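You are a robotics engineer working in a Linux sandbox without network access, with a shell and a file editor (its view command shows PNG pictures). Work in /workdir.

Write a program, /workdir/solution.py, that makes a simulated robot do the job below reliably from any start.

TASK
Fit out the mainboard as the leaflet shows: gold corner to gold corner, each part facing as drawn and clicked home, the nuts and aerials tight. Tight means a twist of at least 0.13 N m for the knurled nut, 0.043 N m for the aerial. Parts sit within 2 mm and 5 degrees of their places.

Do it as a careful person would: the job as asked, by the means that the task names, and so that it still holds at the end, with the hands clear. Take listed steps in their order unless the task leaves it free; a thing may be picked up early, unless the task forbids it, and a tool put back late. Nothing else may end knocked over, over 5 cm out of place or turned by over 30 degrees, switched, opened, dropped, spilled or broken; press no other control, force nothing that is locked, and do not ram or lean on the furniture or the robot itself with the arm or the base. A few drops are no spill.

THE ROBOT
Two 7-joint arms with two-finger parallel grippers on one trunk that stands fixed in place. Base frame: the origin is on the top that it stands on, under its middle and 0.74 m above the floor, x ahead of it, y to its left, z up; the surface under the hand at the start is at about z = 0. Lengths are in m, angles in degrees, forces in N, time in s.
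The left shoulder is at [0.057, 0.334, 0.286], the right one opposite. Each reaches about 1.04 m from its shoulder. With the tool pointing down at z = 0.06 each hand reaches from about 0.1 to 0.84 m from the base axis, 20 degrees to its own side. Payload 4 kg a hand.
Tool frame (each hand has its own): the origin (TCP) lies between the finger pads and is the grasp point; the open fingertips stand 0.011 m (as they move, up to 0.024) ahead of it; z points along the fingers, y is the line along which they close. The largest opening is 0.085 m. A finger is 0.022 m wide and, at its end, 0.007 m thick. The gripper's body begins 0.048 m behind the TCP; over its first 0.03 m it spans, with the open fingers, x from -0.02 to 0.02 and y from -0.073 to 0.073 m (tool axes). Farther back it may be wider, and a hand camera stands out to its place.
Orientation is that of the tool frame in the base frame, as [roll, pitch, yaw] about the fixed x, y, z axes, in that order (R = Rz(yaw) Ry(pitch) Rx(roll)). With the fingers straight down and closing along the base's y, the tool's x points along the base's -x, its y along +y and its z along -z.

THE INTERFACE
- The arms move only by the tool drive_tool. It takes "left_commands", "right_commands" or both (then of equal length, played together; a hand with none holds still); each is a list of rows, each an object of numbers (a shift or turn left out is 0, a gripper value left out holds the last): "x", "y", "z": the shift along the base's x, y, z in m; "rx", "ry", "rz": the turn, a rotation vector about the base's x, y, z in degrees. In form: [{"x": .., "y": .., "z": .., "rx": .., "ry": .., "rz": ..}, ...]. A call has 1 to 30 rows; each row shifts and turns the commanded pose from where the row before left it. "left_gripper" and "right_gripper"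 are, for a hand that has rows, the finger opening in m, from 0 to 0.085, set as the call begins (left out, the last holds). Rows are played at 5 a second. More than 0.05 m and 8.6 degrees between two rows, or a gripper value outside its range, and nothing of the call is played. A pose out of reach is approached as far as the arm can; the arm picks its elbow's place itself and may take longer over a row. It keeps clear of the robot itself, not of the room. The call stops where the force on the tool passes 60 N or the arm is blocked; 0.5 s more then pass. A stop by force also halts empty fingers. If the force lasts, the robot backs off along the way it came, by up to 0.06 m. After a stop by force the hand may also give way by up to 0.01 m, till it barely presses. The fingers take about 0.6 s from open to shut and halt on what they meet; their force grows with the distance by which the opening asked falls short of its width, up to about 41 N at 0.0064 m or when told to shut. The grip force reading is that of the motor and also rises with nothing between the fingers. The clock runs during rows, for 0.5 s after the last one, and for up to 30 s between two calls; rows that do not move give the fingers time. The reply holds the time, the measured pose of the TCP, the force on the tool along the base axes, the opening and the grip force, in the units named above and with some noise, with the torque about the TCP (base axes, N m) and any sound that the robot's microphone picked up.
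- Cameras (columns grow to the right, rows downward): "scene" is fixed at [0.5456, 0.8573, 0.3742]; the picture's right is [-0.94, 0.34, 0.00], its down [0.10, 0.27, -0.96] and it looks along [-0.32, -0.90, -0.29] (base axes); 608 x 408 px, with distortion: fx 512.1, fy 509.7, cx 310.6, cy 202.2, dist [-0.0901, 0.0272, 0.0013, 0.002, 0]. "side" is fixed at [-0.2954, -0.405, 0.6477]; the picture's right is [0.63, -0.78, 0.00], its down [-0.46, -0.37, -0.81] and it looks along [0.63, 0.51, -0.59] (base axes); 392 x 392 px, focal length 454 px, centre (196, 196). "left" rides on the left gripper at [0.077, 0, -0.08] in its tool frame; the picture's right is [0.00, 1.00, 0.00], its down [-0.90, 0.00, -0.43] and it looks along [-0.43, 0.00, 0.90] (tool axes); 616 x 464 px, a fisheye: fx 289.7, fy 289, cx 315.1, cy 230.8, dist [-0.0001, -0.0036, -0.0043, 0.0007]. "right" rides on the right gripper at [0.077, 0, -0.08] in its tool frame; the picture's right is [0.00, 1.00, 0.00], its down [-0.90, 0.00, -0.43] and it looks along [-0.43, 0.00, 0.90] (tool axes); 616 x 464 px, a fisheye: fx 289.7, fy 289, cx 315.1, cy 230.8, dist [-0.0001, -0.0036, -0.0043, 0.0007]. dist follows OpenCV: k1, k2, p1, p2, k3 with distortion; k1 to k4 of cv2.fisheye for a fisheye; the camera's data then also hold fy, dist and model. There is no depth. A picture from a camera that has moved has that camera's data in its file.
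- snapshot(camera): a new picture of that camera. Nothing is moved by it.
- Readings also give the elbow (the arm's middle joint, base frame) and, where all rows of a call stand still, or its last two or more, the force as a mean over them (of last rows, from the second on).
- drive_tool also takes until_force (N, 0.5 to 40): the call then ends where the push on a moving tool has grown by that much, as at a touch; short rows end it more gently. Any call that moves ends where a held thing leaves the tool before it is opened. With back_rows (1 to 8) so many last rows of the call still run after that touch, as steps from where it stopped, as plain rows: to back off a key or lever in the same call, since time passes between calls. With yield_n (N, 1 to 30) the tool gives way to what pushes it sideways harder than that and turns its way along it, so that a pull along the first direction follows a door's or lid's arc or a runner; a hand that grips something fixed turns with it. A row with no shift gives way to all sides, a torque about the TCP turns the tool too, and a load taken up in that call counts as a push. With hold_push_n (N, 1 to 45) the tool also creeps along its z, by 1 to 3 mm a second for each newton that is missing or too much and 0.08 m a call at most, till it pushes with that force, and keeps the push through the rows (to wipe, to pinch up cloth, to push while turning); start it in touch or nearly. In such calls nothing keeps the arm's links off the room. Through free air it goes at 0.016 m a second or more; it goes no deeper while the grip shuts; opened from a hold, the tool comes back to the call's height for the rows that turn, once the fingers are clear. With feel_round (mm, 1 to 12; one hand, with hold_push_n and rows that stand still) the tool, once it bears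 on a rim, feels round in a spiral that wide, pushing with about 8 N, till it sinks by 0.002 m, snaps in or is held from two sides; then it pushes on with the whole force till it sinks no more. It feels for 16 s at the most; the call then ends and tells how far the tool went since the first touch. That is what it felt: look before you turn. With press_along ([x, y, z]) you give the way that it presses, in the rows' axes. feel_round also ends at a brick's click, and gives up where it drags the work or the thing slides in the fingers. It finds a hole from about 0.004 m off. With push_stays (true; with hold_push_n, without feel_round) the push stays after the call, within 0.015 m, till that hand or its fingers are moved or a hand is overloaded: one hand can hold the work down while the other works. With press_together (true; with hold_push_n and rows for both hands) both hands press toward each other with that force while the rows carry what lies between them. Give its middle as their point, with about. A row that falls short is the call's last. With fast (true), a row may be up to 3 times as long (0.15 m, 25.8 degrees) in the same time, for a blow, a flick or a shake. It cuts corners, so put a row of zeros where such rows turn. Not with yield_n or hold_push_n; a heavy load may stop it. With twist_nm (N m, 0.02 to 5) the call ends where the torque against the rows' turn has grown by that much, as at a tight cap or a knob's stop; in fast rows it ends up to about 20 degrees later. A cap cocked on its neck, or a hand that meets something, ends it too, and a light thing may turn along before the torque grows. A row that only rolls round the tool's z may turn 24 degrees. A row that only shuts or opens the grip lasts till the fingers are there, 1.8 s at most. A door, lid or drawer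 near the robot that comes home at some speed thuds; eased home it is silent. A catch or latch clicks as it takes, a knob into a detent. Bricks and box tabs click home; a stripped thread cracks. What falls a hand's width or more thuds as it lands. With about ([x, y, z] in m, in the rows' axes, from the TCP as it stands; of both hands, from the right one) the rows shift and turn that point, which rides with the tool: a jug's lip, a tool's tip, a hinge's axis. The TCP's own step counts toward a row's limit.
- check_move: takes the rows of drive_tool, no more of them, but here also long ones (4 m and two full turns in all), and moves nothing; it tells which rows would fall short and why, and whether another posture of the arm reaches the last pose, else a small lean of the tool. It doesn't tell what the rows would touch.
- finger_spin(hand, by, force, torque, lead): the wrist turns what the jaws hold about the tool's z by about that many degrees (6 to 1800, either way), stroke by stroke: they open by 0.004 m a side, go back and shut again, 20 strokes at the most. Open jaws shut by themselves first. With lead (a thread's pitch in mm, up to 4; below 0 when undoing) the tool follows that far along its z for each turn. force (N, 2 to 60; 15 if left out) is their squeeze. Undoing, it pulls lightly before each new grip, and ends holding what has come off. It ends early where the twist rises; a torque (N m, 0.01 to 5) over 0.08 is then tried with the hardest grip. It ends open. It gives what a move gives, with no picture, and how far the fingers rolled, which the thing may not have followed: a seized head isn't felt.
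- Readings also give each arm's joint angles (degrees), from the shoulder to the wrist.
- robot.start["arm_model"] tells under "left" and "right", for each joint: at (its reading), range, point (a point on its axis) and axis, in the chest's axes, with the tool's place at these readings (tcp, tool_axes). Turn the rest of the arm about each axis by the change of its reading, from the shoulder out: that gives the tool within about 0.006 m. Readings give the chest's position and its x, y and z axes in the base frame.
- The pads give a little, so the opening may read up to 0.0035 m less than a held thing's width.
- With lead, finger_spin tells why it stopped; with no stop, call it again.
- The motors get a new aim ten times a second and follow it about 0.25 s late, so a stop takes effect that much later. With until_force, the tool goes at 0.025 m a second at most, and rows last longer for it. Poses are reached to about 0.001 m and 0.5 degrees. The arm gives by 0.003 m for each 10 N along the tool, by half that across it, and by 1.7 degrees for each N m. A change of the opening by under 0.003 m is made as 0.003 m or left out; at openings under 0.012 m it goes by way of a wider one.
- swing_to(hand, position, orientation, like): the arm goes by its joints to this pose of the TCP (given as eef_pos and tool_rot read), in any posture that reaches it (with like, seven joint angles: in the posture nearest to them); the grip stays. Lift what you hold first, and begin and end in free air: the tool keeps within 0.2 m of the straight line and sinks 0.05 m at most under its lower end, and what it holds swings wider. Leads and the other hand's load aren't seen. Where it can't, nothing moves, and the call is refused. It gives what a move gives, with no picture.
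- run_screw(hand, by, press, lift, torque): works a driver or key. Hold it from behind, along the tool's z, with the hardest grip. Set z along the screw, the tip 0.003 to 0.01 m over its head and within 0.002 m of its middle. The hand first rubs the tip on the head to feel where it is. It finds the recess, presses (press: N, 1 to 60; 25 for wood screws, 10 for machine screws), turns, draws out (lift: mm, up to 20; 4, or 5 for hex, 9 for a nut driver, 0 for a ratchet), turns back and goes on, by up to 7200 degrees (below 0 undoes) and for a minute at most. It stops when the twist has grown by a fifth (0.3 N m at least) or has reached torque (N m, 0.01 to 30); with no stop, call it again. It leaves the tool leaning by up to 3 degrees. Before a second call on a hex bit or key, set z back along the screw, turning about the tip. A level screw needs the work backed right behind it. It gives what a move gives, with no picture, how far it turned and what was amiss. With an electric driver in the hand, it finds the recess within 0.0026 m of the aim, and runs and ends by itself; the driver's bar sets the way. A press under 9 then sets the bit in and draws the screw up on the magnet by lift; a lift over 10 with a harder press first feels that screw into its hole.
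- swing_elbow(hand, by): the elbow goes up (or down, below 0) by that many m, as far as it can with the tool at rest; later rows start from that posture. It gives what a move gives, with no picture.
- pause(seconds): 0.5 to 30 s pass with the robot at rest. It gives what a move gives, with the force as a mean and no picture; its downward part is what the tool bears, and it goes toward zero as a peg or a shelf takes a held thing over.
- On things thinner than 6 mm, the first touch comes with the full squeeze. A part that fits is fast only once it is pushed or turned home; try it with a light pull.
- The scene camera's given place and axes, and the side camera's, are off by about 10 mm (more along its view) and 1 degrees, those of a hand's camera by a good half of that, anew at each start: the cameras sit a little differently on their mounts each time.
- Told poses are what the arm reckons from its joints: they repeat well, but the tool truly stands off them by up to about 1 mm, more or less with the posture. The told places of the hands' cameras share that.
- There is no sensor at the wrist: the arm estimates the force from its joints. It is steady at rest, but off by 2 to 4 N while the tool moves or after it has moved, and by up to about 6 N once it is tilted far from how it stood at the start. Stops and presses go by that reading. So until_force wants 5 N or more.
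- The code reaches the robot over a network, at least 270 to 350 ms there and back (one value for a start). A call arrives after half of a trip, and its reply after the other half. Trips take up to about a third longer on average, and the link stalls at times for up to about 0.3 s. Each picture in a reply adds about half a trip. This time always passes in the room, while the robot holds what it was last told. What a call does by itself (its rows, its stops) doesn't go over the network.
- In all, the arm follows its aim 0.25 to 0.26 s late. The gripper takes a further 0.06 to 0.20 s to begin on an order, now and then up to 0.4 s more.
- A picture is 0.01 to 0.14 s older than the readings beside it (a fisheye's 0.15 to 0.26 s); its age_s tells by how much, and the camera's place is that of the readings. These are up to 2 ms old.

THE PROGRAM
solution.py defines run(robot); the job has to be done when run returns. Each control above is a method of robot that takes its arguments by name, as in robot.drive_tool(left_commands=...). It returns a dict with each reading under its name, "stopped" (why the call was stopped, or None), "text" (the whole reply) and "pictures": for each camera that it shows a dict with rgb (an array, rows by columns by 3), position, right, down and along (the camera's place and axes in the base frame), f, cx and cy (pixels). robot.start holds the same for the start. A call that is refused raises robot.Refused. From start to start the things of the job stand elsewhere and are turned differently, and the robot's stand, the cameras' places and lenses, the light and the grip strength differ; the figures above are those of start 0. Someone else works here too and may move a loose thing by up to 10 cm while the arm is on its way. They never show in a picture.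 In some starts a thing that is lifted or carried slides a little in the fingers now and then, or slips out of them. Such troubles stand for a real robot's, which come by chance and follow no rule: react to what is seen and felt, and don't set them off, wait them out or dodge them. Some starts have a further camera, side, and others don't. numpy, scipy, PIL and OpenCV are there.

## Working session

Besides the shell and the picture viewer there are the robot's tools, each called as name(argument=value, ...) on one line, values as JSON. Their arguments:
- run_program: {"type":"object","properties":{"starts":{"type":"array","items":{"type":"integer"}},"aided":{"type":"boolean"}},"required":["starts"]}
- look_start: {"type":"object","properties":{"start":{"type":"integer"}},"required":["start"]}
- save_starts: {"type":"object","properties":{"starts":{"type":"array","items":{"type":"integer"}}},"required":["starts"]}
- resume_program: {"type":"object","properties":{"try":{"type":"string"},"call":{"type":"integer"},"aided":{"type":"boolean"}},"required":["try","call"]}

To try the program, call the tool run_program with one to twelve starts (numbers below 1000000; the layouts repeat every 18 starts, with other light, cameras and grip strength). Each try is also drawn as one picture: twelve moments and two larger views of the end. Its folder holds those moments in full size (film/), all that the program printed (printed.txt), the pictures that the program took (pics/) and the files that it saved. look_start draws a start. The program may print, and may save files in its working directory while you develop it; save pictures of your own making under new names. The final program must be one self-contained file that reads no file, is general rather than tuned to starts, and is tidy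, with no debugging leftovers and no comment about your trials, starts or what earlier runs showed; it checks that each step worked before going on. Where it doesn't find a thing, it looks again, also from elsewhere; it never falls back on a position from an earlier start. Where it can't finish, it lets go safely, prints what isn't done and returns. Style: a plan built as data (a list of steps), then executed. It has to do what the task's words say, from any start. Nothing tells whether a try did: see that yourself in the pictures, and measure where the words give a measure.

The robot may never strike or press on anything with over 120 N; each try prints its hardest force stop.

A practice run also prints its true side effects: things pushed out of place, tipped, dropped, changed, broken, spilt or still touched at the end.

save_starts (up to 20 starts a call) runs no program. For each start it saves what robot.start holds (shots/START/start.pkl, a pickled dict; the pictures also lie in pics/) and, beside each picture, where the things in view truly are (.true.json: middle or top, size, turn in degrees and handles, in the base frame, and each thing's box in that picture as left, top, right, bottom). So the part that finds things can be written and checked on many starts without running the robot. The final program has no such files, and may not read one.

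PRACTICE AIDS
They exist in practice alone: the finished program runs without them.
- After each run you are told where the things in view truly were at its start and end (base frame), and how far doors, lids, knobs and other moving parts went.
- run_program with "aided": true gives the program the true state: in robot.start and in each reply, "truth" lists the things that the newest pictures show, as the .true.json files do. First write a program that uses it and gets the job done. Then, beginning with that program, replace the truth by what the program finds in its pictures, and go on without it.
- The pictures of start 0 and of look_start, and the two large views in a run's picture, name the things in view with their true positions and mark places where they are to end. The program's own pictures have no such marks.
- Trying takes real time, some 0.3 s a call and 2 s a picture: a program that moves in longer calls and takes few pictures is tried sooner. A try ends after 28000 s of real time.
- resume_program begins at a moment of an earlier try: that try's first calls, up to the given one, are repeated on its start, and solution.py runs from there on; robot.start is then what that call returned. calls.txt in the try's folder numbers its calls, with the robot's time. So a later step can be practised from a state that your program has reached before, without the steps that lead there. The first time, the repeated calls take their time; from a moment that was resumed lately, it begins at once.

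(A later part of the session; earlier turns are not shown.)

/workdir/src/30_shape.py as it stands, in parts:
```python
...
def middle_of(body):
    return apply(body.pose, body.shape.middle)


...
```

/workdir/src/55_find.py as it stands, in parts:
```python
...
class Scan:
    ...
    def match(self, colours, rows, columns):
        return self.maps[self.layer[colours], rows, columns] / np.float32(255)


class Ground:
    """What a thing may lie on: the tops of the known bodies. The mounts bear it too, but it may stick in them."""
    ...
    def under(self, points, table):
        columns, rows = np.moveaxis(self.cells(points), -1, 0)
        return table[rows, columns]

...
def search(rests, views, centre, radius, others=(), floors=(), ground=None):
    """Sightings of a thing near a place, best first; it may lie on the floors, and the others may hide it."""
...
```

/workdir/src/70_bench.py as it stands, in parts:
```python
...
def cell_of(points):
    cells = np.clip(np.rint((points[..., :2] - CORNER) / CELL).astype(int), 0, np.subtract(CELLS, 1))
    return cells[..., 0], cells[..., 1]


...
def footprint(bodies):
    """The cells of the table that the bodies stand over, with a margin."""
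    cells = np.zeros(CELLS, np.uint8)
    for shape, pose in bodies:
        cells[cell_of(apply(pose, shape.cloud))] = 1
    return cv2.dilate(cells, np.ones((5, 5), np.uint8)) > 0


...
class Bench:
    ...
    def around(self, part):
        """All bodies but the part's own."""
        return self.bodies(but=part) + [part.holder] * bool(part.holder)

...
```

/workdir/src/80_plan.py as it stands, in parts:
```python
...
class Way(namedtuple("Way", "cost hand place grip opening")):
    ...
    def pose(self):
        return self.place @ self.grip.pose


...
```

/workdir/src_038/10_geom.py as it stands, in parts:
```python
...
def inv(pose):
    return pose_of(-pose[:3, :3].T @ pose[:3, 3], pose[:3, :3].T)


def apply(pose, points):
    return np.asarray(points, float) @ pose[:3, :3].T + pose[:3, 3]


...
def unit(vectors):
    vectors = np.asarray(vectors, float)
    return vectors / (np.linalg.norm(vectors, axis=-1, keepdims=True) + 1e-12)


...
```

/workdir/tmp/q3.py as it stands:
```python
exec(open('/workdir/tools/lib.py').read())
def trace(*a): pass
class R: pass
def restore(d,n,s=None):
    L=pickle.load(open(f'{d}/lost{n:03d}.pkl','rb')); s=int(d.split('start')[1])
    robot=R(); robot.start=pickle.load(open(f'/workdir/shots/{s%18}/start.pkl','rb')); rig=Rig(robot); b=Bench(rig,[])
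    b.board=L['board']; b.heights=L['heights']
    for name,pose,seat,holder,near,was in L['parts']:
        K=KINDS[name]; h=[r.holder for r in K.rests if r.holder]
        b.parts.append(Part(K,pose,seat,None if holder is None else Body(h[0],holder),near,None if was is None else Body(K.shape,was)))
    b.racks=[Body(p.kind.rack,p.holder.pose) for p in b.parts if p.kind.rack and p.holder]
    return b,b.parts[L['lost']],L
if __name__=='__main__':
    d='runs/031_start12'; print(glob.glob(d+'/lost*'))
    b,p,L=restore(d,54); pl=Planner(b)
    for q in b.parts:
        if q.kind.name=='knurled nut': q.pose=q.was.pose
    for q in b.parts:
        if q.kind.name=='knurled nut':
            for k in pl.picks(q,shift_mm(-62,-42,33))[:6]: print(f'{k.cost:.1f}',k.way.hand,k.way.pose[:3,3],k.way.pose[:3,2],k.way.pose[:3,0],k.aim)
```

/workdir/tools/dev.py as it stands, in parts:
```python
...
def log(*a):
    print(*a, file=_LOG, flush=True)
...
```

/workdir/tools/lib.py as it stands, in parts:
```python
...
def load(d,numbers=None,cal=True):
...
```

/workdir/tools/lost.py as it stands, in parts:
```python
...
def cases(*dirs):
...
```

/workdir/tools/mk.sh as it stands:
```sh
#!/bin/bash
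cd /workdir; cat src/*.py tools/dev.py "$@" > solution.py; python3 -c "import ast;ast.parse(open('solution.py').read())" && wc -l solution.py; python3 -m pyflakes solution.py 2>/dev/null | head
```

```bash
cd /workdir; cat tools/ev.py tools/evp.py tools/mkres.py tools/res.py; sed -n 150,191p src/30_shape.py
```

```text
"offline check of finding dropped parts: python3 tools/ev.py glob [case numbers]"
exec(open('/workdir/tools/lost.py').read())
import multiprocessing as mp
cv2.setNumThreads(1)
C=cases(*sorted(sum((glob.glob('runs/'+g) for g in sys.argv[1].split(',')),[])))
def one(k):
    c=C[k]; t0=time.process_time()
    b,p,L,A,K,t,V=setup(c); kind=p.kind; T=np.array(t['centre'])
    rests=anyhow(kind) if 'anyhow' in globals() else kind.tumbled(0, (2, 3)) + [rest for floor in (0.008, 0.019, 0.032) for rest in kind.tumbled(floor, (6, 14))]
    point=np.r_[p.lost_near[:2],0.02]
    G=b.sightings(p,rests,A[:4],point,0.15)
    def d(s): return np.linalg.norm((apply(s.fit.pose,kind.shape.middle)-T)[:2])*1000
    good=[i for i,s in enumerate(G) if d(s)<15]
    out=f"{k:2d} {c['name']:18s} z{T[2]*1000:3.0f} t{t['tilt']:4.0f} | "+(f"#{good[0]} r{G[good[0]].rank:.2f} e%4.1f %4.0f"%err(p,G[good[0]].fit.pose,t) if good else 'MISS               ')+f" other {max([s.rank for s in G if d(s)>=15],default=0):.2f}"
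    near=[vs for vs in K if np.linalg.norm((np.mean([v.tool[:3,3] for v in vs],0)-T)[:2])<0.06]
    if near:
        S=b.sightings(p,rests,near[0]+A[:4],apply(G[good[0]].fit.pose,kind.shape.middle) if good else T,0.025)
        if S:
            b.adopt(p,S[0],near[0]+A[:4]); out+=f" | close r{S[0].rank:.2f} e%4.1f %4.0f"%err(p,p.pose,t)+f" yaw {(yaw_of(p.pose)-t['yaw']+180)%360-180:4.0f}"
            alt=[s for s in S if max(abs(np.array(err(p,s.fit.pose,t)))/[4,12])<1]
            out+=f" (true r{alt[0].rank:.2f})" if alt else " (true none)"
            pickle.dump(p.pose,open(f'tmp/ev{k}.pkl','wb'))
    return out+f" {time.process_time()-t0:.0f}s"
if __name__=='__main__':
    with mp.Pool(2) as P:
        for o in P.imap(one,list(map(int,sys.argv[2:])) or range(len(C))): print(o,flush=True)
"offline picks for found drops: python3 tools/evp.py glob [cases]"
exec(open('/workdir/tools/lost.py').read())
import multiprocessing as mp
C=cases(*sorted(sum((glob.glob('runs/'+g) for g in sys.argv[1].split(',')),[])))
def one(k):
    c=C[k]; b,p,L=restore(c['d'],c['n'])
    if not os.path.exists(f'tmp/ev{k}.pkl'): return f'{k} -'
    p.pose=pickle.load(open(f'tmp/ev{k}.pkl','rb')); b.heights[footprint([p.body])]=0; t0=time.process_time()
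    P=Planner(b).picks(p,L['seat'])
    return f"{k:2d} {p.kind.name[:6]} {(middle_of(p.body)*1000).round()} n{len(P)} "+" | ".join(f"{q.aim} {q.cost:.1f} ({q.way.cost:.1f}) {q.way.hand[0]} w{q.way.grip.width*1000:.0f} {(q.then.place-p.pose)[:2,3]*1000 if q.aim==chr(115)+chr(108)+chr(105)+chr(100)+chr(101) else str()}" for q in P[:2])+f" {time.process_time()-t0:.0f}s"
if __name__=='__main__':
    with mp.Pool(2) as P:
        for o in P.imap(one,list(map(int,sys.argv[2:])) or range(len(C))): print(o,flush=True)
"python3 tools/mkres.py rundir lostN step... : builds solution.py and prints the call to resume at"
import sys,re,subprocess
d,n=sys.argv[1],int(sys.argv[2]); clock=0
for l in open(f'/workdir/runs/{d}/log.txt'):
    if l.startswith(f'  look {n-1} '): break
    m=re.match(r'    (\d+) ',l)
    if m: clock=int(m[1])
C=[l.split() for l in open(f'/workdir/runs/{d}/calls.txt')]
call=[c for c in C if c[0].isdigit() and float(c[1])>=clock-1 and c[3]=='snapshot'][0]
open('/workdir/tmp/resarg.py','w').write(f"_RESUME = {(d,n,[int(x) for x in sys.argv[3:]])!r}\n")
subprocess.run(['bash','/workdir/tools/mk.sh','tools/res.py','tmp/resarg.py']); print(call)


# ---- resume at a loss (development only)
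import glob as _glob
def _view(d, n, eyes):
    r = _pk.load(open(f'{d}/v{n:03d}.pkl', 'rb')); h = r['hand']
    v = View(eyes[h], r['pic'], r['rd'][h + '_eef_pos'], r['rd'][h + '_gripper_width']); v.number = n; v.truth = r['truth']
    return v
def run(robot):
    d, n, steps = _RESUME
    d = '/workdir/runs/' + d
    robot.start["pictures"] = {r['hand']: r['pic'] for r in (_pk.load(open(f'{d}/v{k:03d}.pkl', 'rb')) for k in (0, 15, 14))}
    if "arm_model" not in robot.start: robot.start["arm_model"] = _pk.load(open(f"/workdir/shots/{int(d.split('start')[1]) % 18}/start.pkl", 'rb'))["arm_model"]
    job = Job(robot); b = job.bench
    L = _pk.load(open(f'{d}/lost{n:03d}.pkl', 'rb'))
    for k in range(n - 1, 0, -1):
        r = _pk.load(open(f'{d}/v{k:03d}.pkl', 'rb'))
        if job.rig.eyes[r['hand']].mount is NOMINAL_MOUNT: job.rig.eyes[r['hand']].mount = r['mount']
    b.board, b.heights = L['board'], L['heights']
    for p, (name, pose, seat, holder, near, was) in zip(b.parts, L['parts']):
        h = [r.holder for r in p.kind.rests if r.holder]
        p.pose, p.seat, p.holder, p.lost_near, p.was = pose, seat, None if holder is None else Body(h[0], holder), near, None if was is None else Body(p.kind.shape, was)
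    b.racks = [Body(p.kind.rack, p.holder.pose) for p in b.parts if p.kind.rack and p.holder]
    b.overview = [_view(d, k, job.rig.eyes) for k in L['overview']]
    for v in b.overview: _pk.dump(_pk.load(open(f'{d}/v{v.number:03d}.pkl', 'rb')), open(f'v{v.number:03d}.pkl', 'wb'))
    _N[0] = n
    for k in steps:
        print(PLAN[k].kind, job.carry_out(PLAN[k]))
    job.finish()
    def depths(self, points):
        """How far each point lies outside each prism (negative inside)."""
        return np.maximum.reduceat(points @ self.planes[:, :3].T - self.planes[:, 3], self.firsts, axis=-1)

    def hides(self, eye, points):
        """Whether the sight line from the eye to each point passes through the shape."""
        near = (self.planes[:, :3] @ eye - self.planes[:, 3] + 0.04 * MM).astype(np.float32)
        far = (points @ self.planes[:, :3].T - self.planes[:, 3] + 0.04 * MM).astype(np.float32)
        crossing = near / (near - far + np.float32(1e-12))
        enter = np.where(near > 0, np.where(far < 0, crossing, 2), 0)
        leave = np.where((near <= 0) & (far > 0), crossing, 1)
        return (np.maximum.reduceat(enter, self.firsts, axis=1) < np.minimum.reduceat(leave, self.firsts, axis=1)).any(1)


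def middle_of(body):
    return apply(body.pose, body.shape.middle)


def finger_reach(opening):
    """How far the fingertips stand ahead of the TCP at an opening (both in mm)."""
    return np.sqrt(57.5 ** 2 - (opening / 2 - 5.7) ** 2) - 33.5


@lru_cache(maxsize=None)
def gripper_shape(opening, with_camera=True):
    """The gripper in its tool frame, at an opening in whole mm."""
    gap, tip = opening / 2, finger_reach(opening)
    solids = [box((-38, 38), (-45, 45), (-200, -64), "black")]
    for side in (-1, 1):
        back = [(gap, tip - 6), (gap + 13, tip - 6), (gap + 15, tip - 36), (gap, tip - 36)]
        link = [(gap + 1, tip - 36), (gap + 16, tip - 35), (gap + 33, tip - 47), (gap + 33, tip - 58), (gap + 1, tip - 50)]
        crank = [(gap + 1, tip - 44), (gap + 33, tip - 50), (max(64, gap + 33), -58), (64, -80), (6, -80), (5, -62)]
        solids += [box((-11, 11), (side * gap, side * (gap + 7)), (tip - 37.5, tip), "black")]
        solids += [prism(cv2.convexHull(np.float32(outline) * np.float32([side, 1]))[:, 0], span(0, width), "black", 0)
                   for outline, width in ((back, 15), (link, 27), (crank, 39))]
    if with_camera:
        solids.append(box((38, 98), (-21, 21), (-112, -64), "black"))
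    return Shape(solids, 6)


def gripper(pose, opening, with_camera=True):
    return Body(gripper_shape(int(round(opening / MM)), with_camera), pose)
```

```bash
cd /workdir; cat runs/04[23]_*/log.txt runs/03[5-9]_*/log.txt | grep '^FIT held' | python3 -c "
import sys,re,collections,numpy as np
D=collections.defaultdict(list)
for l in sys.stdin:
    m=re.match(r'FIT held ([\d.]+) .*\] ([a-z ]+) v\d+ .*?(err \[(.*?)\])?( yaw.*)?$',l.strip())
    e=re.search(r'err \[(.*?)\]',l)
    D[m[2]].append((float(m[1]), np.linalg.norm(np.array(e[1].split(),float)) if e else np.nan))
for k,v in D.items():
    v=np.array(v); s=np.sort(v[:,0]); print(k,len(v),s[:8],np.median(s), 'err>3:',[(a,round(b)) for a,b in v if b>3][:10])
"; n=$(grep -n "^STEP.*aerial" runs/043_start118/log.txt | head -1 | cut -d: -f1); tail -n +$n runs/043_start118/log.txt | grep -B3 '^TROUBLE' | grep -v forced | sed 's/ q\[[^]]*\]//' | cut -c1-230
```

```text
processor 20 [0.41 0.44 0.48 0.5  0.54 0.54 0.54 0.55] 0.56 err>3: []
heat sink 29 [0.36 0.39 0.51 0.52 0.52 0.54 0.54 0.54] 0.57 err>3: [(np.float64(0.36), 22), (np.float64(0.39), 21)]
knurled nut 96 [0.31 0.32 0.32 0.33 0.33 0.34 0.34 0.34] 0.44 err>3: [(np.float64(0.41), 3), (np.float64(0.34), 11), (np.float64(0.34), 16)]
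fan 85 [0.41 0.41 0.41 0.42 0.43 0.44 0.45 0.45] 0.54 err>3: []
memory module 62 [0.44 0.45 0.47 0.48 0.49 0.5  0.51 0.51] 0.61 err>3: [(np.float64(0.55), 3)]
power module 52 [0.33 0.34 0.36 0.39 0.39 0.4  0.4  0.41] 0.53 err>3: [(np.float64(0.4), 5)]
graphics card 32 [0.55 0.58 0.59 0.6  0.61 0.62 0.63 0.64] 0.67 err>3: [(np.float64(0.55), 5), (np.float64(0.58), 5), (np.float64(0.62), 3), (np.float64(0.61), 3)]
drive 93 [0.29 0.3  0.33 0.34 0.36 0.37 0.38 0.39] 0.5 err>3: [(np.float64(0.4), 12), (np.float64(0.43), 13), (np.float64(0.43), 13), (np.float64(0.48), 13), (np.float64(0.29), 20), (np.float64(0.44), 8), (np.float64(0.5), 9), (np.float64(0.52), 9), (np.float64(0.51), 11), (np.float64(0.51), 11)]
boot stick 48 [0.37 0.38 0.38 0.39 0.39 0.39 0.39 0.4 ] 0.45 err>3: [(np.float64(0.44), 7), (np.float64(0.4), 13), (np.float64(0.44), 13), (np.float64(0.39), 13), (np.float64(0.42), 12), (np.float64(0.42), 12), (np.float64(0.4), 11), (np.float64(0.37), 12), (np.float64(0.41), 4), (np.float64(0.44), 5)]
aerial 80 [0.17 0.2  0.2  0.2  0.22 0.22 0.26 0.31] 0.425 err>3: [(np.float64(0.61), 5), (np.float64(0.22), 9), (np.float64(0.17), 10), (np.float64(0.2), 5), (np.float64(0.44), 14), (np.float64(0.2), 4), (np.float64(0.22), 6), (np.float64(0.4), 6), (np.float64(0.46), 4), (np.float64(0.51), 4)]
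    5889 drive l n2 {'left_gripper': 0.0196} p[319.  115.9 109.7] Fz-1.0 w19.6 
DROP aerial 9 19 [319. 116.  75.] 
    5892 drive l n1 {'left_gripper': 0.0} p[319.  116.  109.6] Fz-1.1 w0.0 
--
    6056 drive l n2 {'left_gripper': 0.02} p[343.9 108.7 110.6] Fz-0.7 w20.3 
DROP aerial 8 19 [344. 109.  76.] 
    6059 drive l n1 {'left_gripper': 0.0} p[343.9 108.4 110.4] Fz-0.8 w0.0 
--
    6297 drive l n2  p[257.9  53.5 124.5] Fz-2.0 w11.6 
  look 349 left
FIT held 0.22 [0.18 0.18 0.17 0.22 0.22 0.21 0.2 ] d[-0.03 -0.11  8.31  0.07  0.4   0.  ] aerial v349 s0.25 o0.14 c0.46 at [258.  53.  81.] err [ 0.1 -1.6 -8.9] yaw 121 tilt 0/15
TROUBLE it is not to be seen in the fingers as it should be
--
    6368 drive l n7  p[569.3 256.2 118.4] Fz-1.3 w28.3 
  look 353 left
FIT hover aerial v353 s0.06 o0.03 c0.15 at [568. 256.  34.] err [-24.4   6.2  28.3] yaw 100 tilt 0/90
TROUBLE it is no longer where it was
--
    6588 drive r n2  p[258.3  57.2 125.1] Fz19.6 w12.7 
  look 366 right
FIT held 0.20 [0.2  0.16 0.17 0.15 0.15 0.16 0.12] d[-0.01  0.03  0.02  0.02  0.05 -0.  ] aerial v366 s0.20 o0.10 c0.42 at [258.  58.  89.] err [ 1.7 -0.1 -4.9] yaw 80 tilt 1/6
TROUBLE it is not to be seen in the fingers as it should be
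CARRY 28 [0] [13.76 16.59 16.59 14.5  11.07 11.07 11.07]
    6598 drive r n28  p[ 404.6 -270.3  107.4] Fz-0.4 w12.0 
TROUBLE the right hand is 20 mm and 3 degrees from where it should be
--
    6659 drive r n7  p[ 408.2 -255.9  115.5] Fz-2.0 w28.3 
  look 370 right
FIT hover aerial v370 s0.13 o0.10 c0.17 at [ 409. -254.   30.] err [28.2 -4.9 24.4] yaw 100 tilt 0/90
TROUBLE it is no longer where it was
--
    6872 drive l n2  p[258.1  53.6 123.6] Fz21.5 w11.6 
  look 383 left
FIT held 0.20 [0.2  0.16 0.16 0.12 0.09 0.12 0.12] d[-0.1   0.06 -1.24  0.01  0.21 -0.  ] aerial v383 s0.20 o0.14 c0.27 at [258.  54.  89.] err [ 0.9 -3.7 -0. ] yaw 100 tilt 1/11
TROUBLE it is not to be seen in the fingers as it should be
CARRY 30 [0] [13.23 10.93 10.93 11.02 10.93 10.93 10.93 13.27]
    6882 drive l n30  p[564.7 256.4 111.5] Fz0.0 w11.6 
TROUBLE the left hand is 8 mm and 1 degrees from where it should be
--
    6948 drive l n7  p[568.6 254.5 118.4] Fz-0.3 w27.9 
  look 387 left
FIT hover aerial v387 s0.07 o0.03 c0.16 at [570. 257.  34.] err [-5.9 25.6 28. ] yaw 78 tilt 0/90
TROUBLE it is no longer where it was
```

```bash
cd /workdir; grep -H '^FIT held' runs/04[23]_*/log.txt runs/03[5-9]_*/log.txt | python3 -c "
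import sys,re,collections,numpy as np
for l in sys.stdin:
    e=re.search(r'err \[(.*?)\]',l)
    if e and np.linalg.norm(np.array(e[1].split(),float))>7 and 'aerial' not in l: print(re.sub(r' +',' ',l.strip().replace('runs/','').replace('/log.txt:FIT held',''))[:210])
"
```

```text
042_start100 0.40 [0.39 0.36 0.36 0.39 0.4 0.4 0.39] d[ 2.92 -0.2 11.39 0.3 -0.02 -0.32] drive v186 s0.43 o0.32 c0.59 at [ 225. -172. 105.] err [ 0.3 -0.2 -12.3] yaw -0 tilt 1/180
042_start100 0.43 [0.43 0.41 0.4 0.39 0.38 0.37 0.37] d[-0.07 -0.02 -0.15 -0.08 -0.03 -0.06] drive v187 s0.43 o0.31 c0.60 at [ 225. -171. 89.] err [ -0.4 -0.1 -12.5] yaw 0 tilt 0/180
042_start100 0.43 [0.43 0.39 0.39 0.38 0.36 0.34 0.35] d[-0.05 -0.01 -0.11 0.06 -0.05 -0.1 ] drive v188 s0.43 o0.32 c0.57 at [ 224. -171. 118.] err [ 0.3 0.1 -13.4] yaw 0 tilt 0/179
042_start100 0.48 [0.48 0.45 0.45 0.43 0.42 0.42 0.4 ] d[-0.04 -0. -0.16 0.09 -0.06 -0.09] drive v189 s0.48 o0.37 c0.61 at [ 226. -171. 88.] err [ 0.8 0. -13.4] yaw 0 tilt 0/179
042_start100 0.29 [0.29 0.25 0.26 0.24 0.21 0.21 0.19] d[ 0.07 -0. 0.19 -0.11 -0.08 0.02] drive v190 s0.29 o0.17 c0.51 at [273. 209. 106.] err [ 6.9 -0.4 -18.7] yaw 1 tilt 0/162
042_start100 0.44 [0.44 0.4 0.41 0.41 0.38 0.37 0.37] d[-0. -0.02 0.37 -0.07 -0.07 -0.01] drive v240 s0.44 o0.32 c0.62 at [274. 210. 106.] err [ 7.1 0.1 -4. ] yaw -0 tilt 0/162
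042_start100 0.50 [0.5 0.47 0.48 0.47 0.47 0.5 0.49] d[-0.29 -0.02 -0.99 -0.06 -0.01 0.09] drive v244 s0.50 o0.28 c0.90 at [ 229. -172. 116.] err [ 7.1 -3. -4.5] yaw -0 tilt 0/160
042_start100 0.52 [0.52 0.47 0.46 0.46 0.47 0.48 0.48] d[-0.07 -0.01 -0.17 -0.06 0.02 0.12] drive v245 s0.52 o0.29 c0.93 at [ 227. -171. 89.] err [ 7. -2.8 -4.3] yaw -0 tilt 0/160
042_start100 0.51 [0.51 0.44 0.5 0.49 0.48 0.48 0.48] d[ 0. -0.02 0.2 -0.08 0.01 0.13] drive v246 s0.51 o0.30 c0.88 at [ 227. -171. 117.] err [ 9. -3.2 -5.8] yaw -0 tilt 0/157
042_start100 0.51 [0.51 0.46 0.49 0.5 0.5 0.49 0.47] d[-0.07 0.01 0.12 -0.03 0.01 0.08] drive v247 s0.51 o0.30 c0.89 at [ 227. -170. 89.] err [ 8.3 -3.1 -6.2] yaw -1 tilt 0/157
042_start100 0.49 [0.49 0.44 0.48 0.49 0.48 0.47 0.46] d[ 0.15 -0.04 0.71 -0.05 0.01 0.05] drive v248 s0.49 o0.28 c0.87 at [ 227. -170. 117.] err [ 9.7 -4.2 -8. ] yaw -0 tilt 0/151
042_start100 0.50 [0.5 0.42 0.49 0.48 0.48 0.47 0.46] d[ 0.02 -0.04 0.21 -0.03 -0. 0.01] drive v249 s0.50 o0.29 c0.86 at [ 227. -170. 88.] err [ 9.9 -4.3 -8.6] yaw -1 tilt 0/151
042_start100 0.45 [0.45 0.38 0.42 0.43 0.42 0.43 0.41] d[ 0.08 -0.02 0.36 -0.04 0.02 0.05] drive v250 s0.45 o0.24 c0.85 at [274. 210. 106.] err [11.3 -0.1 -9.7] yaw -0 tilt 0/149
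042_start109 0.43 [0.41 0.35 0.38 0.38 0.38 0.34 0.32] d[ 7.53 0.27 6.16 -0.42 0.46 0.12] drive v257 s0.46 o0.31 c0.68 at [279. 207. 100.] err [ 8.5 -0.8 -5.9] yaw 0 tilt 1/180
043_start110 0.40 [0.4 0.24 0.37 0.32 0.31 0.31 0.32] d[ 6.24 0.13 7.26 -0.03 0.08 0.04] boot stick v944 s0.43 o0.30 c0.62 at [238. -57. 82.] err [ -4.1 0.5 -12.7] yaw -179 tilt 0/173
043_start110 0.44 [0.44 0.4 0.31 0.29 0.28 0.26 0.22] d[ 0.03 0.06 0.05 -0. -0.08 0.02] boot stick v945 s0.44 o0.35 c0.57 at [244. -57. 61.] err [ -4. 1.2 -12.7] yaw -180 tilt 0/173
043_start110 0.39 [0.39 0.38 0.29 0.28 0.24 0.21 0.18] d[-0.1 0.04 -1.24 -0.01 0.04 0.01] boot stick v946 s0.39 o0.27 c0.56 at [244. -58. 91.] err [ -4. 1.3 -12.3] yaw -180 tilt 0/177
043_start110 0.42 [0.42 0.4 0.31 0.31 0.28 0.27 0.23] d[ 0. 0.03 -0.11 0. -0.18 0.01] boot stick v947 s0.42 o0.34 c0.52 at [243. -58. 62.] err [ -3.6 0.4 -11.3] yaw 180 tilt 0/177
043_start110 0.42 [0.42 0.4 0.34 0.29 0.27 0.23 0.18] d[ 0.01 0.04 -0.78 -0. 0.09 0.01] boot stick v948 s0.42 o0.28 c0.62 at [244. -57. 90.] err [ -3.9 0.6 -11.2] yaw -180 tilt 0/180
043_start110 0.40 [0.4 0.39 0.36 0.29 0.29 0.26 0.23] d[ 0.08 0.02 -0.05 -0. 0.01 0.01] boot stick v949 s0.40 o0.32 c0.50 at [244. -58. 61.] err [ -3.1 0.3 -10.9] yaw 180 tilt 1/179
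043_start110 0.37 [0.37 0.35 0.27 0.26 0.23 0.23 0.19] d[-0.16 0.01 -0.98 -0.02 0.09 0. ] boot stick v950 s0.37 o0.24 c0.55 at [358. 307. 78.] err [ -3.6 0.9 -11.4] yaw 180 tilt 0/178
043_start110 0.42 [0.42 0.29 0.36 0.23 0.22 0.2 0.2 ] d[ 0.22 0. -0.08 0.04 0.67 -0.01] boot stick v974 s0.42 o0.29 c0.61 at [244. -58. 89.] err [-3.4 0.3 -8. ] yaw 0 tilt 1/163
043_start110 0.49 [0.49 0.31 0.4 0.29 0.3 0.3 0.29] d[ 0.22 0.02 -0.2 0.04 0.82 -0. ] boot stick v975 s0.49 o0.37 c0.65 at [244. -58. 61.] err [-4.2 0.1 -7.1] yaw 0 tilt 1/164
043_start110 0.47 [0.47 0.36 0.46 0.45 0.29 0.29 0.28] d[ 0.42 -0.02 1.86 0.06 0.51 -0.01] boot stick v976 s0.47 o0.26 c0.85 at [244. -58. 87.] err [ -3.4 0.2 -10.3] yaw 0 tilt 0/153
043_start110 0.51 [0.51 0.37 0.47 0.32 0.33 0.37 0.33] d[ 0.18 -0.03 0.55 0.05 0.22 -0.01] boot stick v977 s0.51 o0.30 c0.84 at [244. -58. 61.] err [ -3.4 1.1 -11.3] yaw 0 tilt 0/153
043_start110 0.38 [0.38 0.36 0.28 0.27 0.25 0.25 0.25] d[-0.15 0.03 -0.76 0.04 -0.24 0. ] boot stick v978 s0.38 o0.20 c0.73 at [359. 309. 78.] err [ -3.9 -0.3 -13.2] yaw -0 tilt 0/140
035_start13 0.36 [0.34 0.32 0.33 0.33 0.34 0.32 0.32] d[ 4.57 -0.26 14.99 0.24 1.06 -0.27] heat sink v141 s0.39 o0.19 c0.81 at [329. 101. 85.] err [-17. -1.6 -13.1] yaw 1 tilt 1/17
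035_start13 0.39 [0.39 0.35 0.36 0.37 0.34 0.35 0.33] d[ 0.6 -0.07 -0.27 0.12 0.25 -0.14] heat sink v142 s0.39 o0.19 c0.79 at [336. 102. 71.] err [-16.8 -1.5 -13.1] yaw 1 tilt 1/17
035_start15 0.34 [0.32 0.27 0.27 0.21 0.13 0.15 0.18] d[-8.9 0.03 1.36 -0.01 0. -0.01] knurled nut v154 s0.37 o0.20 c0.72 at [186. 100. 95.] err [ 5.9 -8.7 -0. ] yaw -137 tilt 0/10
035_start15 0.34 [0.33 0.29 0.28 0.23 0.34 0.34 0.19] d[-0.17 0.09 11.31 -0.06 -0.12 -0.03] knurled nut v155 s0.37 o0.25 c0.55 at [181. 106. 57.] err [ 5.8 -9.2 -11.3] yaw -137 tilt 0/10
038_start1 0.50 [0.5 0.49 0.47 0.47 0.47 0.43 0.4 ] d[-0.01 0.06 -0.26 0.05 0.04 -0.01] drive v123 s0.50 o0.32 c0.78 at [346. 3. 118.] err [ -0.5 2.4 -11.1] yaw -0 tilt 0/179
038_start1 0.50 [0.5 0.5 0.47 0.44 0.43 0.41 0.38] d[ 0.01 0.03 -0.11 -0.03 0.02 0.01] drive v124 s0.50 o0.33 c0.77 at [346. 3. 90.] err [ 0.1 2.3 -11.3] yaw -0 tilt 1/179
038_start1 0.58 [0.58 0.55 0.55 0.54 0.55 0.53 0.52] d[ 0.03 0.04 0.33 0.02 0.04 -0.13] drive v125 s0.58 o0.37 c0.92 at [273. 210. 106.] err [ 3.8 -0.6 -17.5] yaw 0 tilt 0/164
038_start1 0.42 [0.42 0.39 0.4 0.4 0.38 0.37 0.36] d[-0.09 -0.08 0.17 0.12 -0.17 -0.06] drive v129 s0.42 o0.23 c0.77 at [347. 4. 116.] err [ -1. -0. -12.7] yaw -0 tilt 0/161
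038_start1 0.45 [0.45 0.42 0.42 0.41 0.4 0.4 0.38] d[ 0.02 -0.02 0.17 -0.06 -0.11 -0.08] drive v130 s0.45 o0.27 c0.75 at [346. 3. 88.] err [ -0.9 0. -11.9] yaw -0 tilt 0/162
038_start1 0.40 [0.4 0.38 0.36 0.35 0.35 0.36 0.35] d[-0.06 0.04 -0.37 -0.09 -0.1 -0.07] drive v131 s0.40 o0.23 c0.71 at [345. 4. 116.] err [ -0.5 -2. -18.8] yaw 1 tilt 0/163
038_start1 0.44 [0.44 0.41 0.4 0.39 0.39 0.39 0.39] d[-0.04 0.03 -0.34 -0.17 0.06 -0.02] drive v132 s0.44 o0.26 c0.74 at [346. 3. 89.] err [ -0.2 -1.5 -18.9] yaw 0 tilt 0/162
038_start1 0.38 [0.38 0.35 0.35 0.35 0.35 0.34 0.33] d[-0. -0.01 0.09 -0.1 0.03 -0.07] drive v133 s0.38 o0.20 c0.71 at [345. 2. 116.] err [ 0.4 -3.6 -24. ] yaw 1 tilt 0/164
038_start1 0.42 [0.42 0.38 0.38 0.38 0.39 0.39 0.38] d[-0.01 0.01 0.07 -0.21 0.03 -0. ] drive v134 s0.42 o0.25 c0.70 at [346. 3. 88.] err [ 1. -3.7 -24.5] yaw 1 tilt 0/164
038_start1 0.30 [0.3 0.27 0.26 0.26 0.26 0.26 0.26] d[-0.04 0.04 -0.18 -0.08 -0.08 -0.11] drive v135 s0.30 o0.19 c0.46 at [272. 211. 106.] err [ -6.2 0.1 -31.1] yaw 1 tilt 0/164
038_start1 0.42 [0.41 0.38 0.35 0.37 0.4 0.41 0.42] d[-3.89 -0.32 15.86 0.49 -0.08 -0.05] drive v139 s0.45 o0.23 c0.87 at [345. 3. 100.] err [ 9.4 -27. -22.2] yaw 1 tilt 0/114
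038_start1 0.53 [0.53 0.51 0.53 0.5 0.49 0.48 0.44] d[ 0.1 -0.12 0.41 0.31 0.28 -0.05] drive v140 s0.53 o0.32 c0.88 at [346. 2. 88.] err [ 10.1 -27.7 -22.1] yaw -0 tilt 1/113
038_start1 0.51 [0.51 0.51 0.47 0.45 0.45 0.44 0.45] d[-0. 0.01 -0.38 0.41 -0.08 0.07] drive v141 s0.51 o0.31 c0.86 at [346. 3. 118.] err [ 10.6 -30.7 -37.2] yaw 1 tilt 1/127
038_start1 0.53 [0.53 0.53 0.49 0.47 0.44 0.44 0.43] d[ 0.14 0.02 -0.32 0.47 0.4 0.05] drive v142 s0.53 o0.33 c0.86 at [346. 2. 89.] err [ 10.8 -32. -36.7] yaw 0 tilt 1/126
038_start1 0.51 [0.51 0.49 0.49 0.49 0.47 0.45 0.45] d[0.23 0.03 0.15 0.3 0.64 0.04] drive v143 s0.51 o0.27 c0.97 at [346. 2. 117.] err [ 10.3 -31.3 -50.5] yaw 1 tilt 1/143
038_start1 0.42 [0.42 0.4 0.39 0.38 0.35 0.35 0.36] d[ 0.11 -0.11 0.02 0.68 0.35 0.11] drive v144 s0.42 o0.18 c0.99 at [345. 2. 88.] err [ 11.1 -32.1 -51. ] yaw 1 tilt 1/143
038_start1 0.42 [0.42 0.4 0.37 0.36 0.34 0.35 0.33] d[-0.04 -0.1 -0.45 0.59 -0.12 0.1 ] drive v145 s0.42 o0.19 c0.91 at [273. 210. 106.] err [-33.8 -0.1 -52.6] yaw 1 tilt 0/147
```

```bash
cd /workdir; cat tools/lost.py tools/sh.py; export OMP_NUM_THREADS=1 OPENBLAS_NUM_THREADS=1; python3 - <<'E'
exec(open('/workdir/tools/lost.py').read())
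C=cases(*sorted(glob.glob('runs/043_*')))
print(len(C)); print([(k,c['name'],c['n']) for k,c in enumerate(C)])
E
```

```text
exec(open('/workdir/tmp/q3.py').read().split("if __name__")[0])
import re
def cases(*dirs):
    "first loss after each drop / real slip"
    out=[]
    for d in dirs:
        L=open(d+'/log.txt').read().split('\n'); armed=False; c=None; n=0
        for l in L:
            m=re.match(r'  look (\d+)',l)
            if m: n=int(m[1])+1
            if l.startswith('DROP') or ('TROUBLE' in l and 'left the tool' in l): armed=True
            m=re.match(r'AGAIN (\d+) (\d+)',l)
            if m and armed:
                armed=False; c=dict(d=d,n=int(m[1]),again=[],close=[])
                if os.path.exists(f"{d}/lost{c['n']:03d}.pkl"): out.append(c)
            if m and c is not None and not c['close']: c['again'].append((int(m[1]),int(m[2])))
            m=re.match(r'FIND (.*?) v\[(.*?)\]',l)
            if m and c is not None: c['close'].append([int(x) for x in m[2].split(',')][:2])
            if l.startswith(('FOUND','NOTFOUND')): c=None
    return out
def setup(c):
    b,p,L=restore(c['d'],c['n']); nums=sorted({n for a in c['again'] for n in a}|{n for k in c['close'] for n in k}|set(range(0,16,5)))
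    V={v.number:v for v in load(c['d'],nums)}
    for v in V.values(): pass
    for n,o in c['again']: V[n].compare(V[o],[p.was]*bool(p.was))
    ts=[t for v in V.values() if v.number>=c['n'] for t in v.truth or () if KN.get(t['name'])==p.kind.name]
    known=[middle_of(x) for x in b.bodies(but=p) if x.shape is p.kind.shape]
    ts=[t for t in ts if all(np.linalg.norm(k-t['centre'])>0.008 for k in known)] or ts
    t=min(ts,key=lambda t:np.linalg.norm((np.array(t['centre'])-p.lost_near)[:2]))
    c['name']=f"{c['d'][5:8]}_{c['d'].split('start')[1]}/{c['n']} {p.kind.name[:6]}"
    return b,p,L,[V[n] for n,o in c['again']],[[V[n] for n in k] for k in c['close']],t,V
def err(p,pose,t):
    m=apply(pose,p.kind.shape.middle); return np.linalg.norm(m-t['centre'])*1000, np.degrees(np.arccos(np.clip(pose[2,2],-1,1)))-t['tilt']
"show found poses: python3 tools/sh.py glob cases"
exec(open('/workdir/tools/lost.py').read())
C=cases(*sorted(sum((glob.glob('runs/'+g) for g in sys.argv[1].split(',')),[]))); ims=[]
for k in map(int,sys.argv[2:]):
    c=C[k]; b,p,L,A,K,t,V=setup(c); T=np.array(t['centre'])
    near=[vs for vs in K if np.linalg.norm((np.mean([v.tool[:3,3] for v in vs],0)-T)[:2])<0.06]
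    pose=pickle.load(open(f'tmp/ev{k}.pkl','rb')) if os.path.exists(f'tmp/ev{k}.pkl') else None
    row=[]
    for v in (A[:2]+(near[0] if near else A[2:4]))[:4]:
        px=int(np.clip(3.2*max(p.kind.shape.radius,0.025)*290/np.linalg.norm(v.camera[:3,3]-T),60,400))
        im=draw(v,[Body(p.kind.shape,pose)] if pose is not None else [],size=px,at=T,zoom=4); row.append(cv2.resize(im,(330,330),interpolation=cv2.INTER_AREA))
    cv2.putText(row[0],f"{k} "+c['name'],(3,14),0,0.5,(0,255,255),1); ims.append(np.hstack(row))
cv2.imwrite('tmp/a.png',np.vstack(ims))
59Traceback (most recent call last):
  File "<stdin>", line 3, in <module>
KeyError: 'name'
```

```bash
cd /workdir; export OMP_NUM_THREADS=1 OPENBLAS_NUM_THREADS=1; bash tools/mk.sh; cat tmp/q3.py | head -30; python3 - <<'E'
exec(open('/workdir/tools/lost.py').read())
C=cases(*sorted(glob.glob('runs/043_*')))
for k,c in enumerate(C):
    L=pickle.load(open(f"{c['d']}/lost{c['n']:03d}.pkl",'rb')); print(k,c['d'][-3:],c['n'],L['parts'][L['lost']][0][:6],end=' | ')
E
```

```text
2179 solution.py
exec(open('/workdir/tools/lib.py').read())
def trace(*a): pass
class R: pass
def restore(d,n,s=None):
    L=pickle.load(open(f'{d}/lost{n:03d}.pkl','rb')); s=int(d.split('start')[1])
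    robot=R(); robot.start=pickle.load(open(f'/workdir/shots/{s%18}/start.pkl','rb')); rig=Rig(robot); b=Bench(rig,[])
    b.board=L['board']; b.heights=L['heights']
    for name,pose,seat,holder,near,was in L['parts']:
        K=KINDS[name]; h=[r.holder for r in K.rests if r.holder]
        b.parts.append(Part(K,pose,seat,None if holder is None else Body(h[0],holder),near,None if was is None else Body(K.shape,was)))
    b.racks=[Body(p.kind.rack,p.holder.pose) for p in b.parts if p.kind.rack and p.holder]
    return b,b.parts[L['lost']],L
if __name__=='__main__':
    d='runs/031_start12'; print(glob.glob(d+'/lost*'))
    b,p,L=restore(d,54); pl=Planner(b)
    for q in b.parts:
        if q.kind.name=='knurled nut': q.pose=q.was.pose
    for q in b.parts:
        if q.kind.name=='knurled nut':
            for k in pl.picks(q,shift_mm(-62,-42,33))[:6]: print(f'{k.cost:.1f}',k.way.hand,k.way.pose[:3,3],k.way.pose[:3,2],k.way.pose[:3,0],k.aim)
0 103 47 proces | 1 103 98 proces | 2 103 125 heat s | 3 103 140 knurle | 4 103 155 knurle | 5 103 170 fan | 6 103 183 memory | 7 103 192 memory | 8 103 396 power  | 9 103 411 graphi | 10 103 443 graphi | 11 103 461 graphi | 12 103 476 drive | 13 103 559 boot s | 14 103 574 aerial | 15 103 583 aerial | 16 106 47 proces | 17 106 60 heat s | 18 106 79 knurle | 19 106 97 knurle | 20 106 108 knurle | 21 106 140 fan | 22 106 153 memory | 23 106 162 memory | 24 106 179 power  | 25 106 194 graphi | 26 106 209 drive | 27 106 223 boot s | 28 106 276 aerial | 29 106 285 aerial | 30 110 45 proces | 31 110 58 heat s | 32 110 71 knurle | 33 110 80 knurle | 34 110 91 knurle | 35 110 108 knurle | 36 110 125 fan | 37 110 138 memory | 38 110 147 memory | 39 110 868 power  | 40 110 883 graphi | 41 110 898 drive | 42 110 909 drive | 43 110 924 boot s |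 44 110 1012 aerial | 45 110 1025 aerial | 46 118 47 proces | 47 118 60 heat s | 48 118 77 knurle | 49 118 96 knurle | 50 118 118 fan | 51 118 133 memory | 52 118 142 memory | 53 118 174 power  | 54 118 189 graphi | 55 118 204 drive | 56 118 306 boot s | 57 118 330 aerial | 58 118 339 aerial | 
```

```bash
cd /workdir; export OMP_NUM_THREADS=1 OPENBLAS_NUM_THREADS=1; rm -f tmp/ev*.pkl; time python3 tools/ev.py '043_*' 6 7 12 22 23 37 38 51 52 55 && python3 tools/evp.py '043_*' 6 7 22 23 37 38 51 52 && python3 tools/sh.py '043_*' 6 37 38 55 12
```

```text
 6 043_103/183 memory z 30 t 123 | #0 r0.55 e 1.0    1 other 0.36 | close r0.55 e 1.3    1 yaw   -1 (true r0.55) 17s
 7 043_103/192 memory z 35 t  48 | #0 r0.57 e 1.6   -3 other 0.32 | close r0.56 e 0.8   -3 yaw   -1 (true r0.56) 18s
12 043_103/476 drive  z 56 t   0 | #0 r0.45 e16.4   10 other 0.44 | close r0.41 e12.5  109 yaw  -11 (true r0.38) 10s
22 043_106/153 memory z 44 t   5 | #0 r0.62 e 5.1    3 other 0.46 | close r0.61 e 1.3    0 yaw    0 (true r0.61) 14s
23 043_106/162 memory z 26 t  28 | #0 r0.60 e 2.1   -1 other 0.43 | close r0.55 e 1.3   -1 yaw    0 (true r0.55) 12s
37 043_110/138 memory z 29 t  90 | #0 r0.62 e 1.0    5 other 0.42 | close r0.66 e 0.8    0 yaw  -11 (true r0.66) 16s
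38 043_110/147 memory z 30 t 117 | #0 r0.45 e 1.3   -4 other 0.31 | close r0.50 e 0.3   -0 yaw    0 (true r0.50) 15s
51 043_118/133 memory z 13 t  58 | #0 r0.53 e 2.5   -2 other 0.39 | close r0.57 e 1.2   -2 yaw    1 (true r0.57) 13s
52 043_118/142 memory z 14 t  88 | #0 r0.40 e 1.3    2 other 0.33 | close r0.40 e 0.5    0 yaw   -0 (true r0.40) 16s
55 043_118/204 drive  z 69 t  87 | MISS                other 0.39 | close r0.40 e38.0   65 yaw  106 (true none) 11s
 6 memory [328.  61.  31.] n1 slide 30.2 (1.2) l w0 [-19.56 -22.75] 3s
 7 memory [314. 139.  34.] n1 slide 31.0 (2.0) l w0 [-3.72 29.77] 3s
22 memory [310. 133.  44.] n23 fit 14.2 (12.3) l w7  | pass 14.2 (7.1) r w7  11s
23 memory [292. 261.  26.] n66 fit 0.6 (0.4) l w7  | fit 0.6 (0.4) l w7  1s
37 memory [307.  49.  29.] n8 pass 8.0 (2.0) r w34  | pass 8.2 (1.5) l w34  7s
38 memory [327.  68.  30.] n1 slide 30.8 (1.8) l w0 [-23.51 -18.63] 3s
51 memory [171. 109.  12.] n1 slide 14.9 (1.3) r w0 [-75.18  27.36] 8s
52 memory [280.  89.  14.] n8 pass 9.8 (3.7) l w34  | pass 10.2 (3.7) l w34  8s
real	1m14.320s
user	2m22.125s
sys	0m1.559s
```

View /workdir/tmp/a.png

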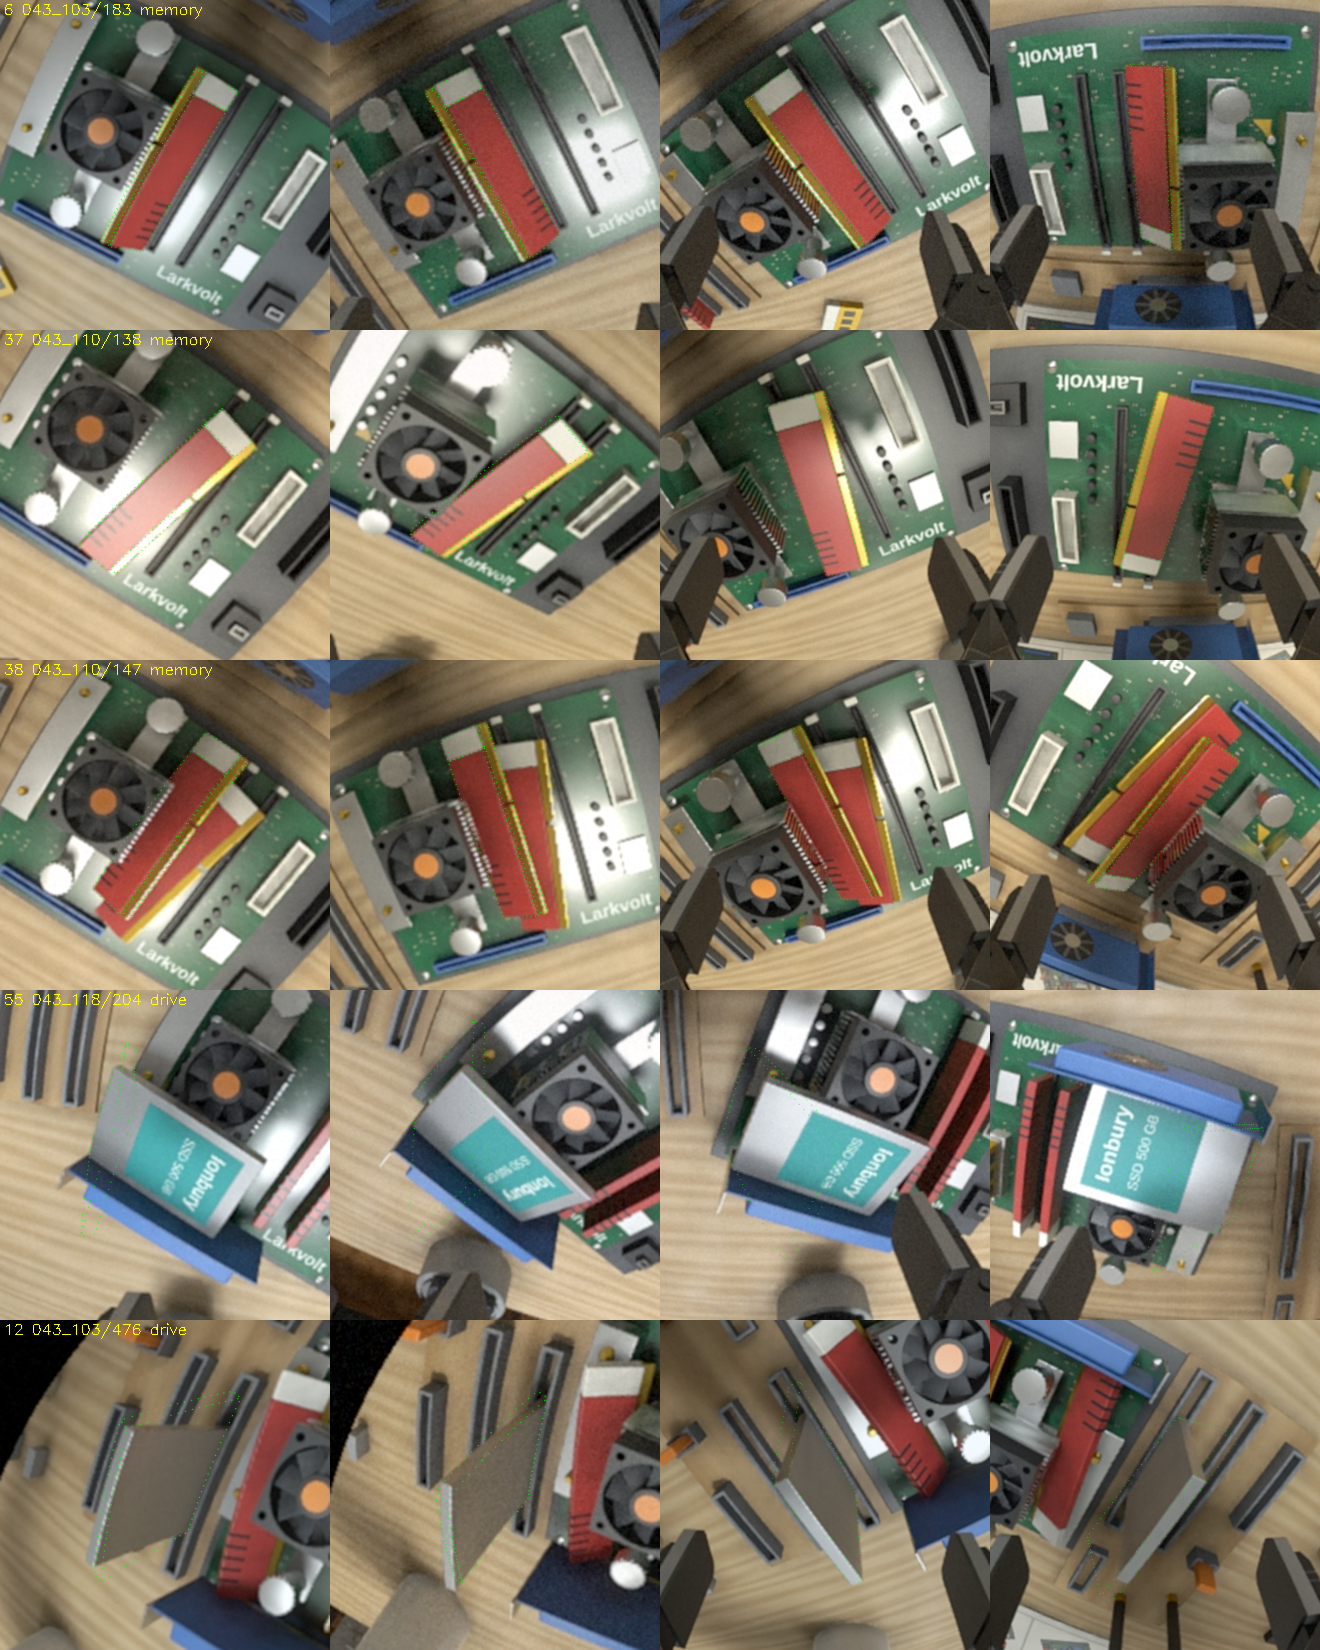

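```bash
cd /workdir; export OMP_NUM_THREADS=1 OPENBLAS_NUM_THREADS=1; cat > tmp/s1.py <<'E'
exec(open('/workdir/tools/lost.py').read())
C=cases(*sorted(glob.glob('runs/043_*')))
for k in (6,7,38):
    c=C[k]; b,part,L=restore(c['d'],c['n']); part.pose=pickle.load(open(f'tmp/ev{k}.pkl','rb')); b.heights[footprint([part.body])]=0
    ground, points = Ground(b.around(part) + b.racks), apply(part.pose, part.kind.shape.sparse)
    lengths=np.arange(0, 0.125, 0.01)
    print(k, apply(inv(b.board),middle_of(part.body))*1000, (inv(b.board)@part.pose)[:3,1])
    for sign in (1,-1):
        steps=np.outer(lengths, sign*unit(part.pose[:3,1]*[1,1,0])); swept=points+steps[:,None]
        print(' known',((ground.under(swept,ground.lowest)-swept[...,2]).max(1)*1000).round(0),' map',((b.heights[cell_of(swept)]-swept[...,2]).max(1)*1000).round(0))
        room = np.minimum(ground.under(swept, ground.room), 0.025)
        print(' gain',((room.mean(1) + room.min(1) - room[0].mean() - room[0].min() - 0.1 * lengths)*1000).round(0))
E
python3 tmp/s1.py
```

```text
6 [-20.68   5.92  31.05] [ 0.  1. -0.]
 known [-1. -1. -1. -1. -1. -1. -1. 48. 48. 45. 45. 45. 45.]  map [-19. -19. -19. -19. -19. -19. -19. -19. -19. -19. -19. -19. -19.]
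 gain [  0.  -1.  -2.  -3.  -3.  -4.  -5.  -6.  -7.  -8.  -9. -10. -10.]
 known [-1. -1. -0. -0. -0. -0. -0. -0. -0. -1. -1. -1. -1.]  map [-19. -19. -19. -19. -19. -19. -19. -19. -19. -19. -19. -19. -19.]
 gain [ 0. -1. -2. -3. -4. -4. -4. -3. -2. -1. -1. -0.  1.]
7 [-99.46  -4.17  34.35] [-0.05  1.    0.05]
 known [-0. -0. -0. -0. -0. -0.  0.  1.  2.  2.  3.  3.  2.]  map [-18. -18. -18. -18. -18. -18. -18. -18. -18. -18. -18. -18. -18.]
 gain [  0.  -1.  -2.  -3.  -4.  -4.  -5.  -6.  -7.  -8.  -9. -10. -11.]
 known [-0.  5.  4.  4.  3.  5.  5.  4.  3.  3.  2. -0. -0.]  map [-18. -18. -18. -18. -18. -18. -18. -18. -18. -18. -18. -18. -18.]
 gain [ 0. -1. -2. -3. -3. -3. -3. -4. -5. -6. -7. -8. -8.]
38 [-21.64  18.05  29.52] [ 0.01  1.   -0.02]
 known [ 3.  3.  1.  1. 34. -1. 34. 49. 49. 48. 48. 47. 47.]  map [-18. -18. -18. -18. -18. -18. -18. -18. -18. -18. -18. -18. -18.]
 gain [ 0. -1. -2. -2. -2. -3. -4. -5. -6. -7. -8. -9. -9.]
 known [ 3.  4.  5.  5.  6. 36. 36. 36.  7. 36.  8.  7.  7.]  map [-18. -18. -18. -18. -18. -18. -18. -18. -18. -18. -18. -18. -18.]
 gain [ 0. -1. -2. -3. -4. -5. -5. -5. -4. -4. -3. -2. -1.]
```

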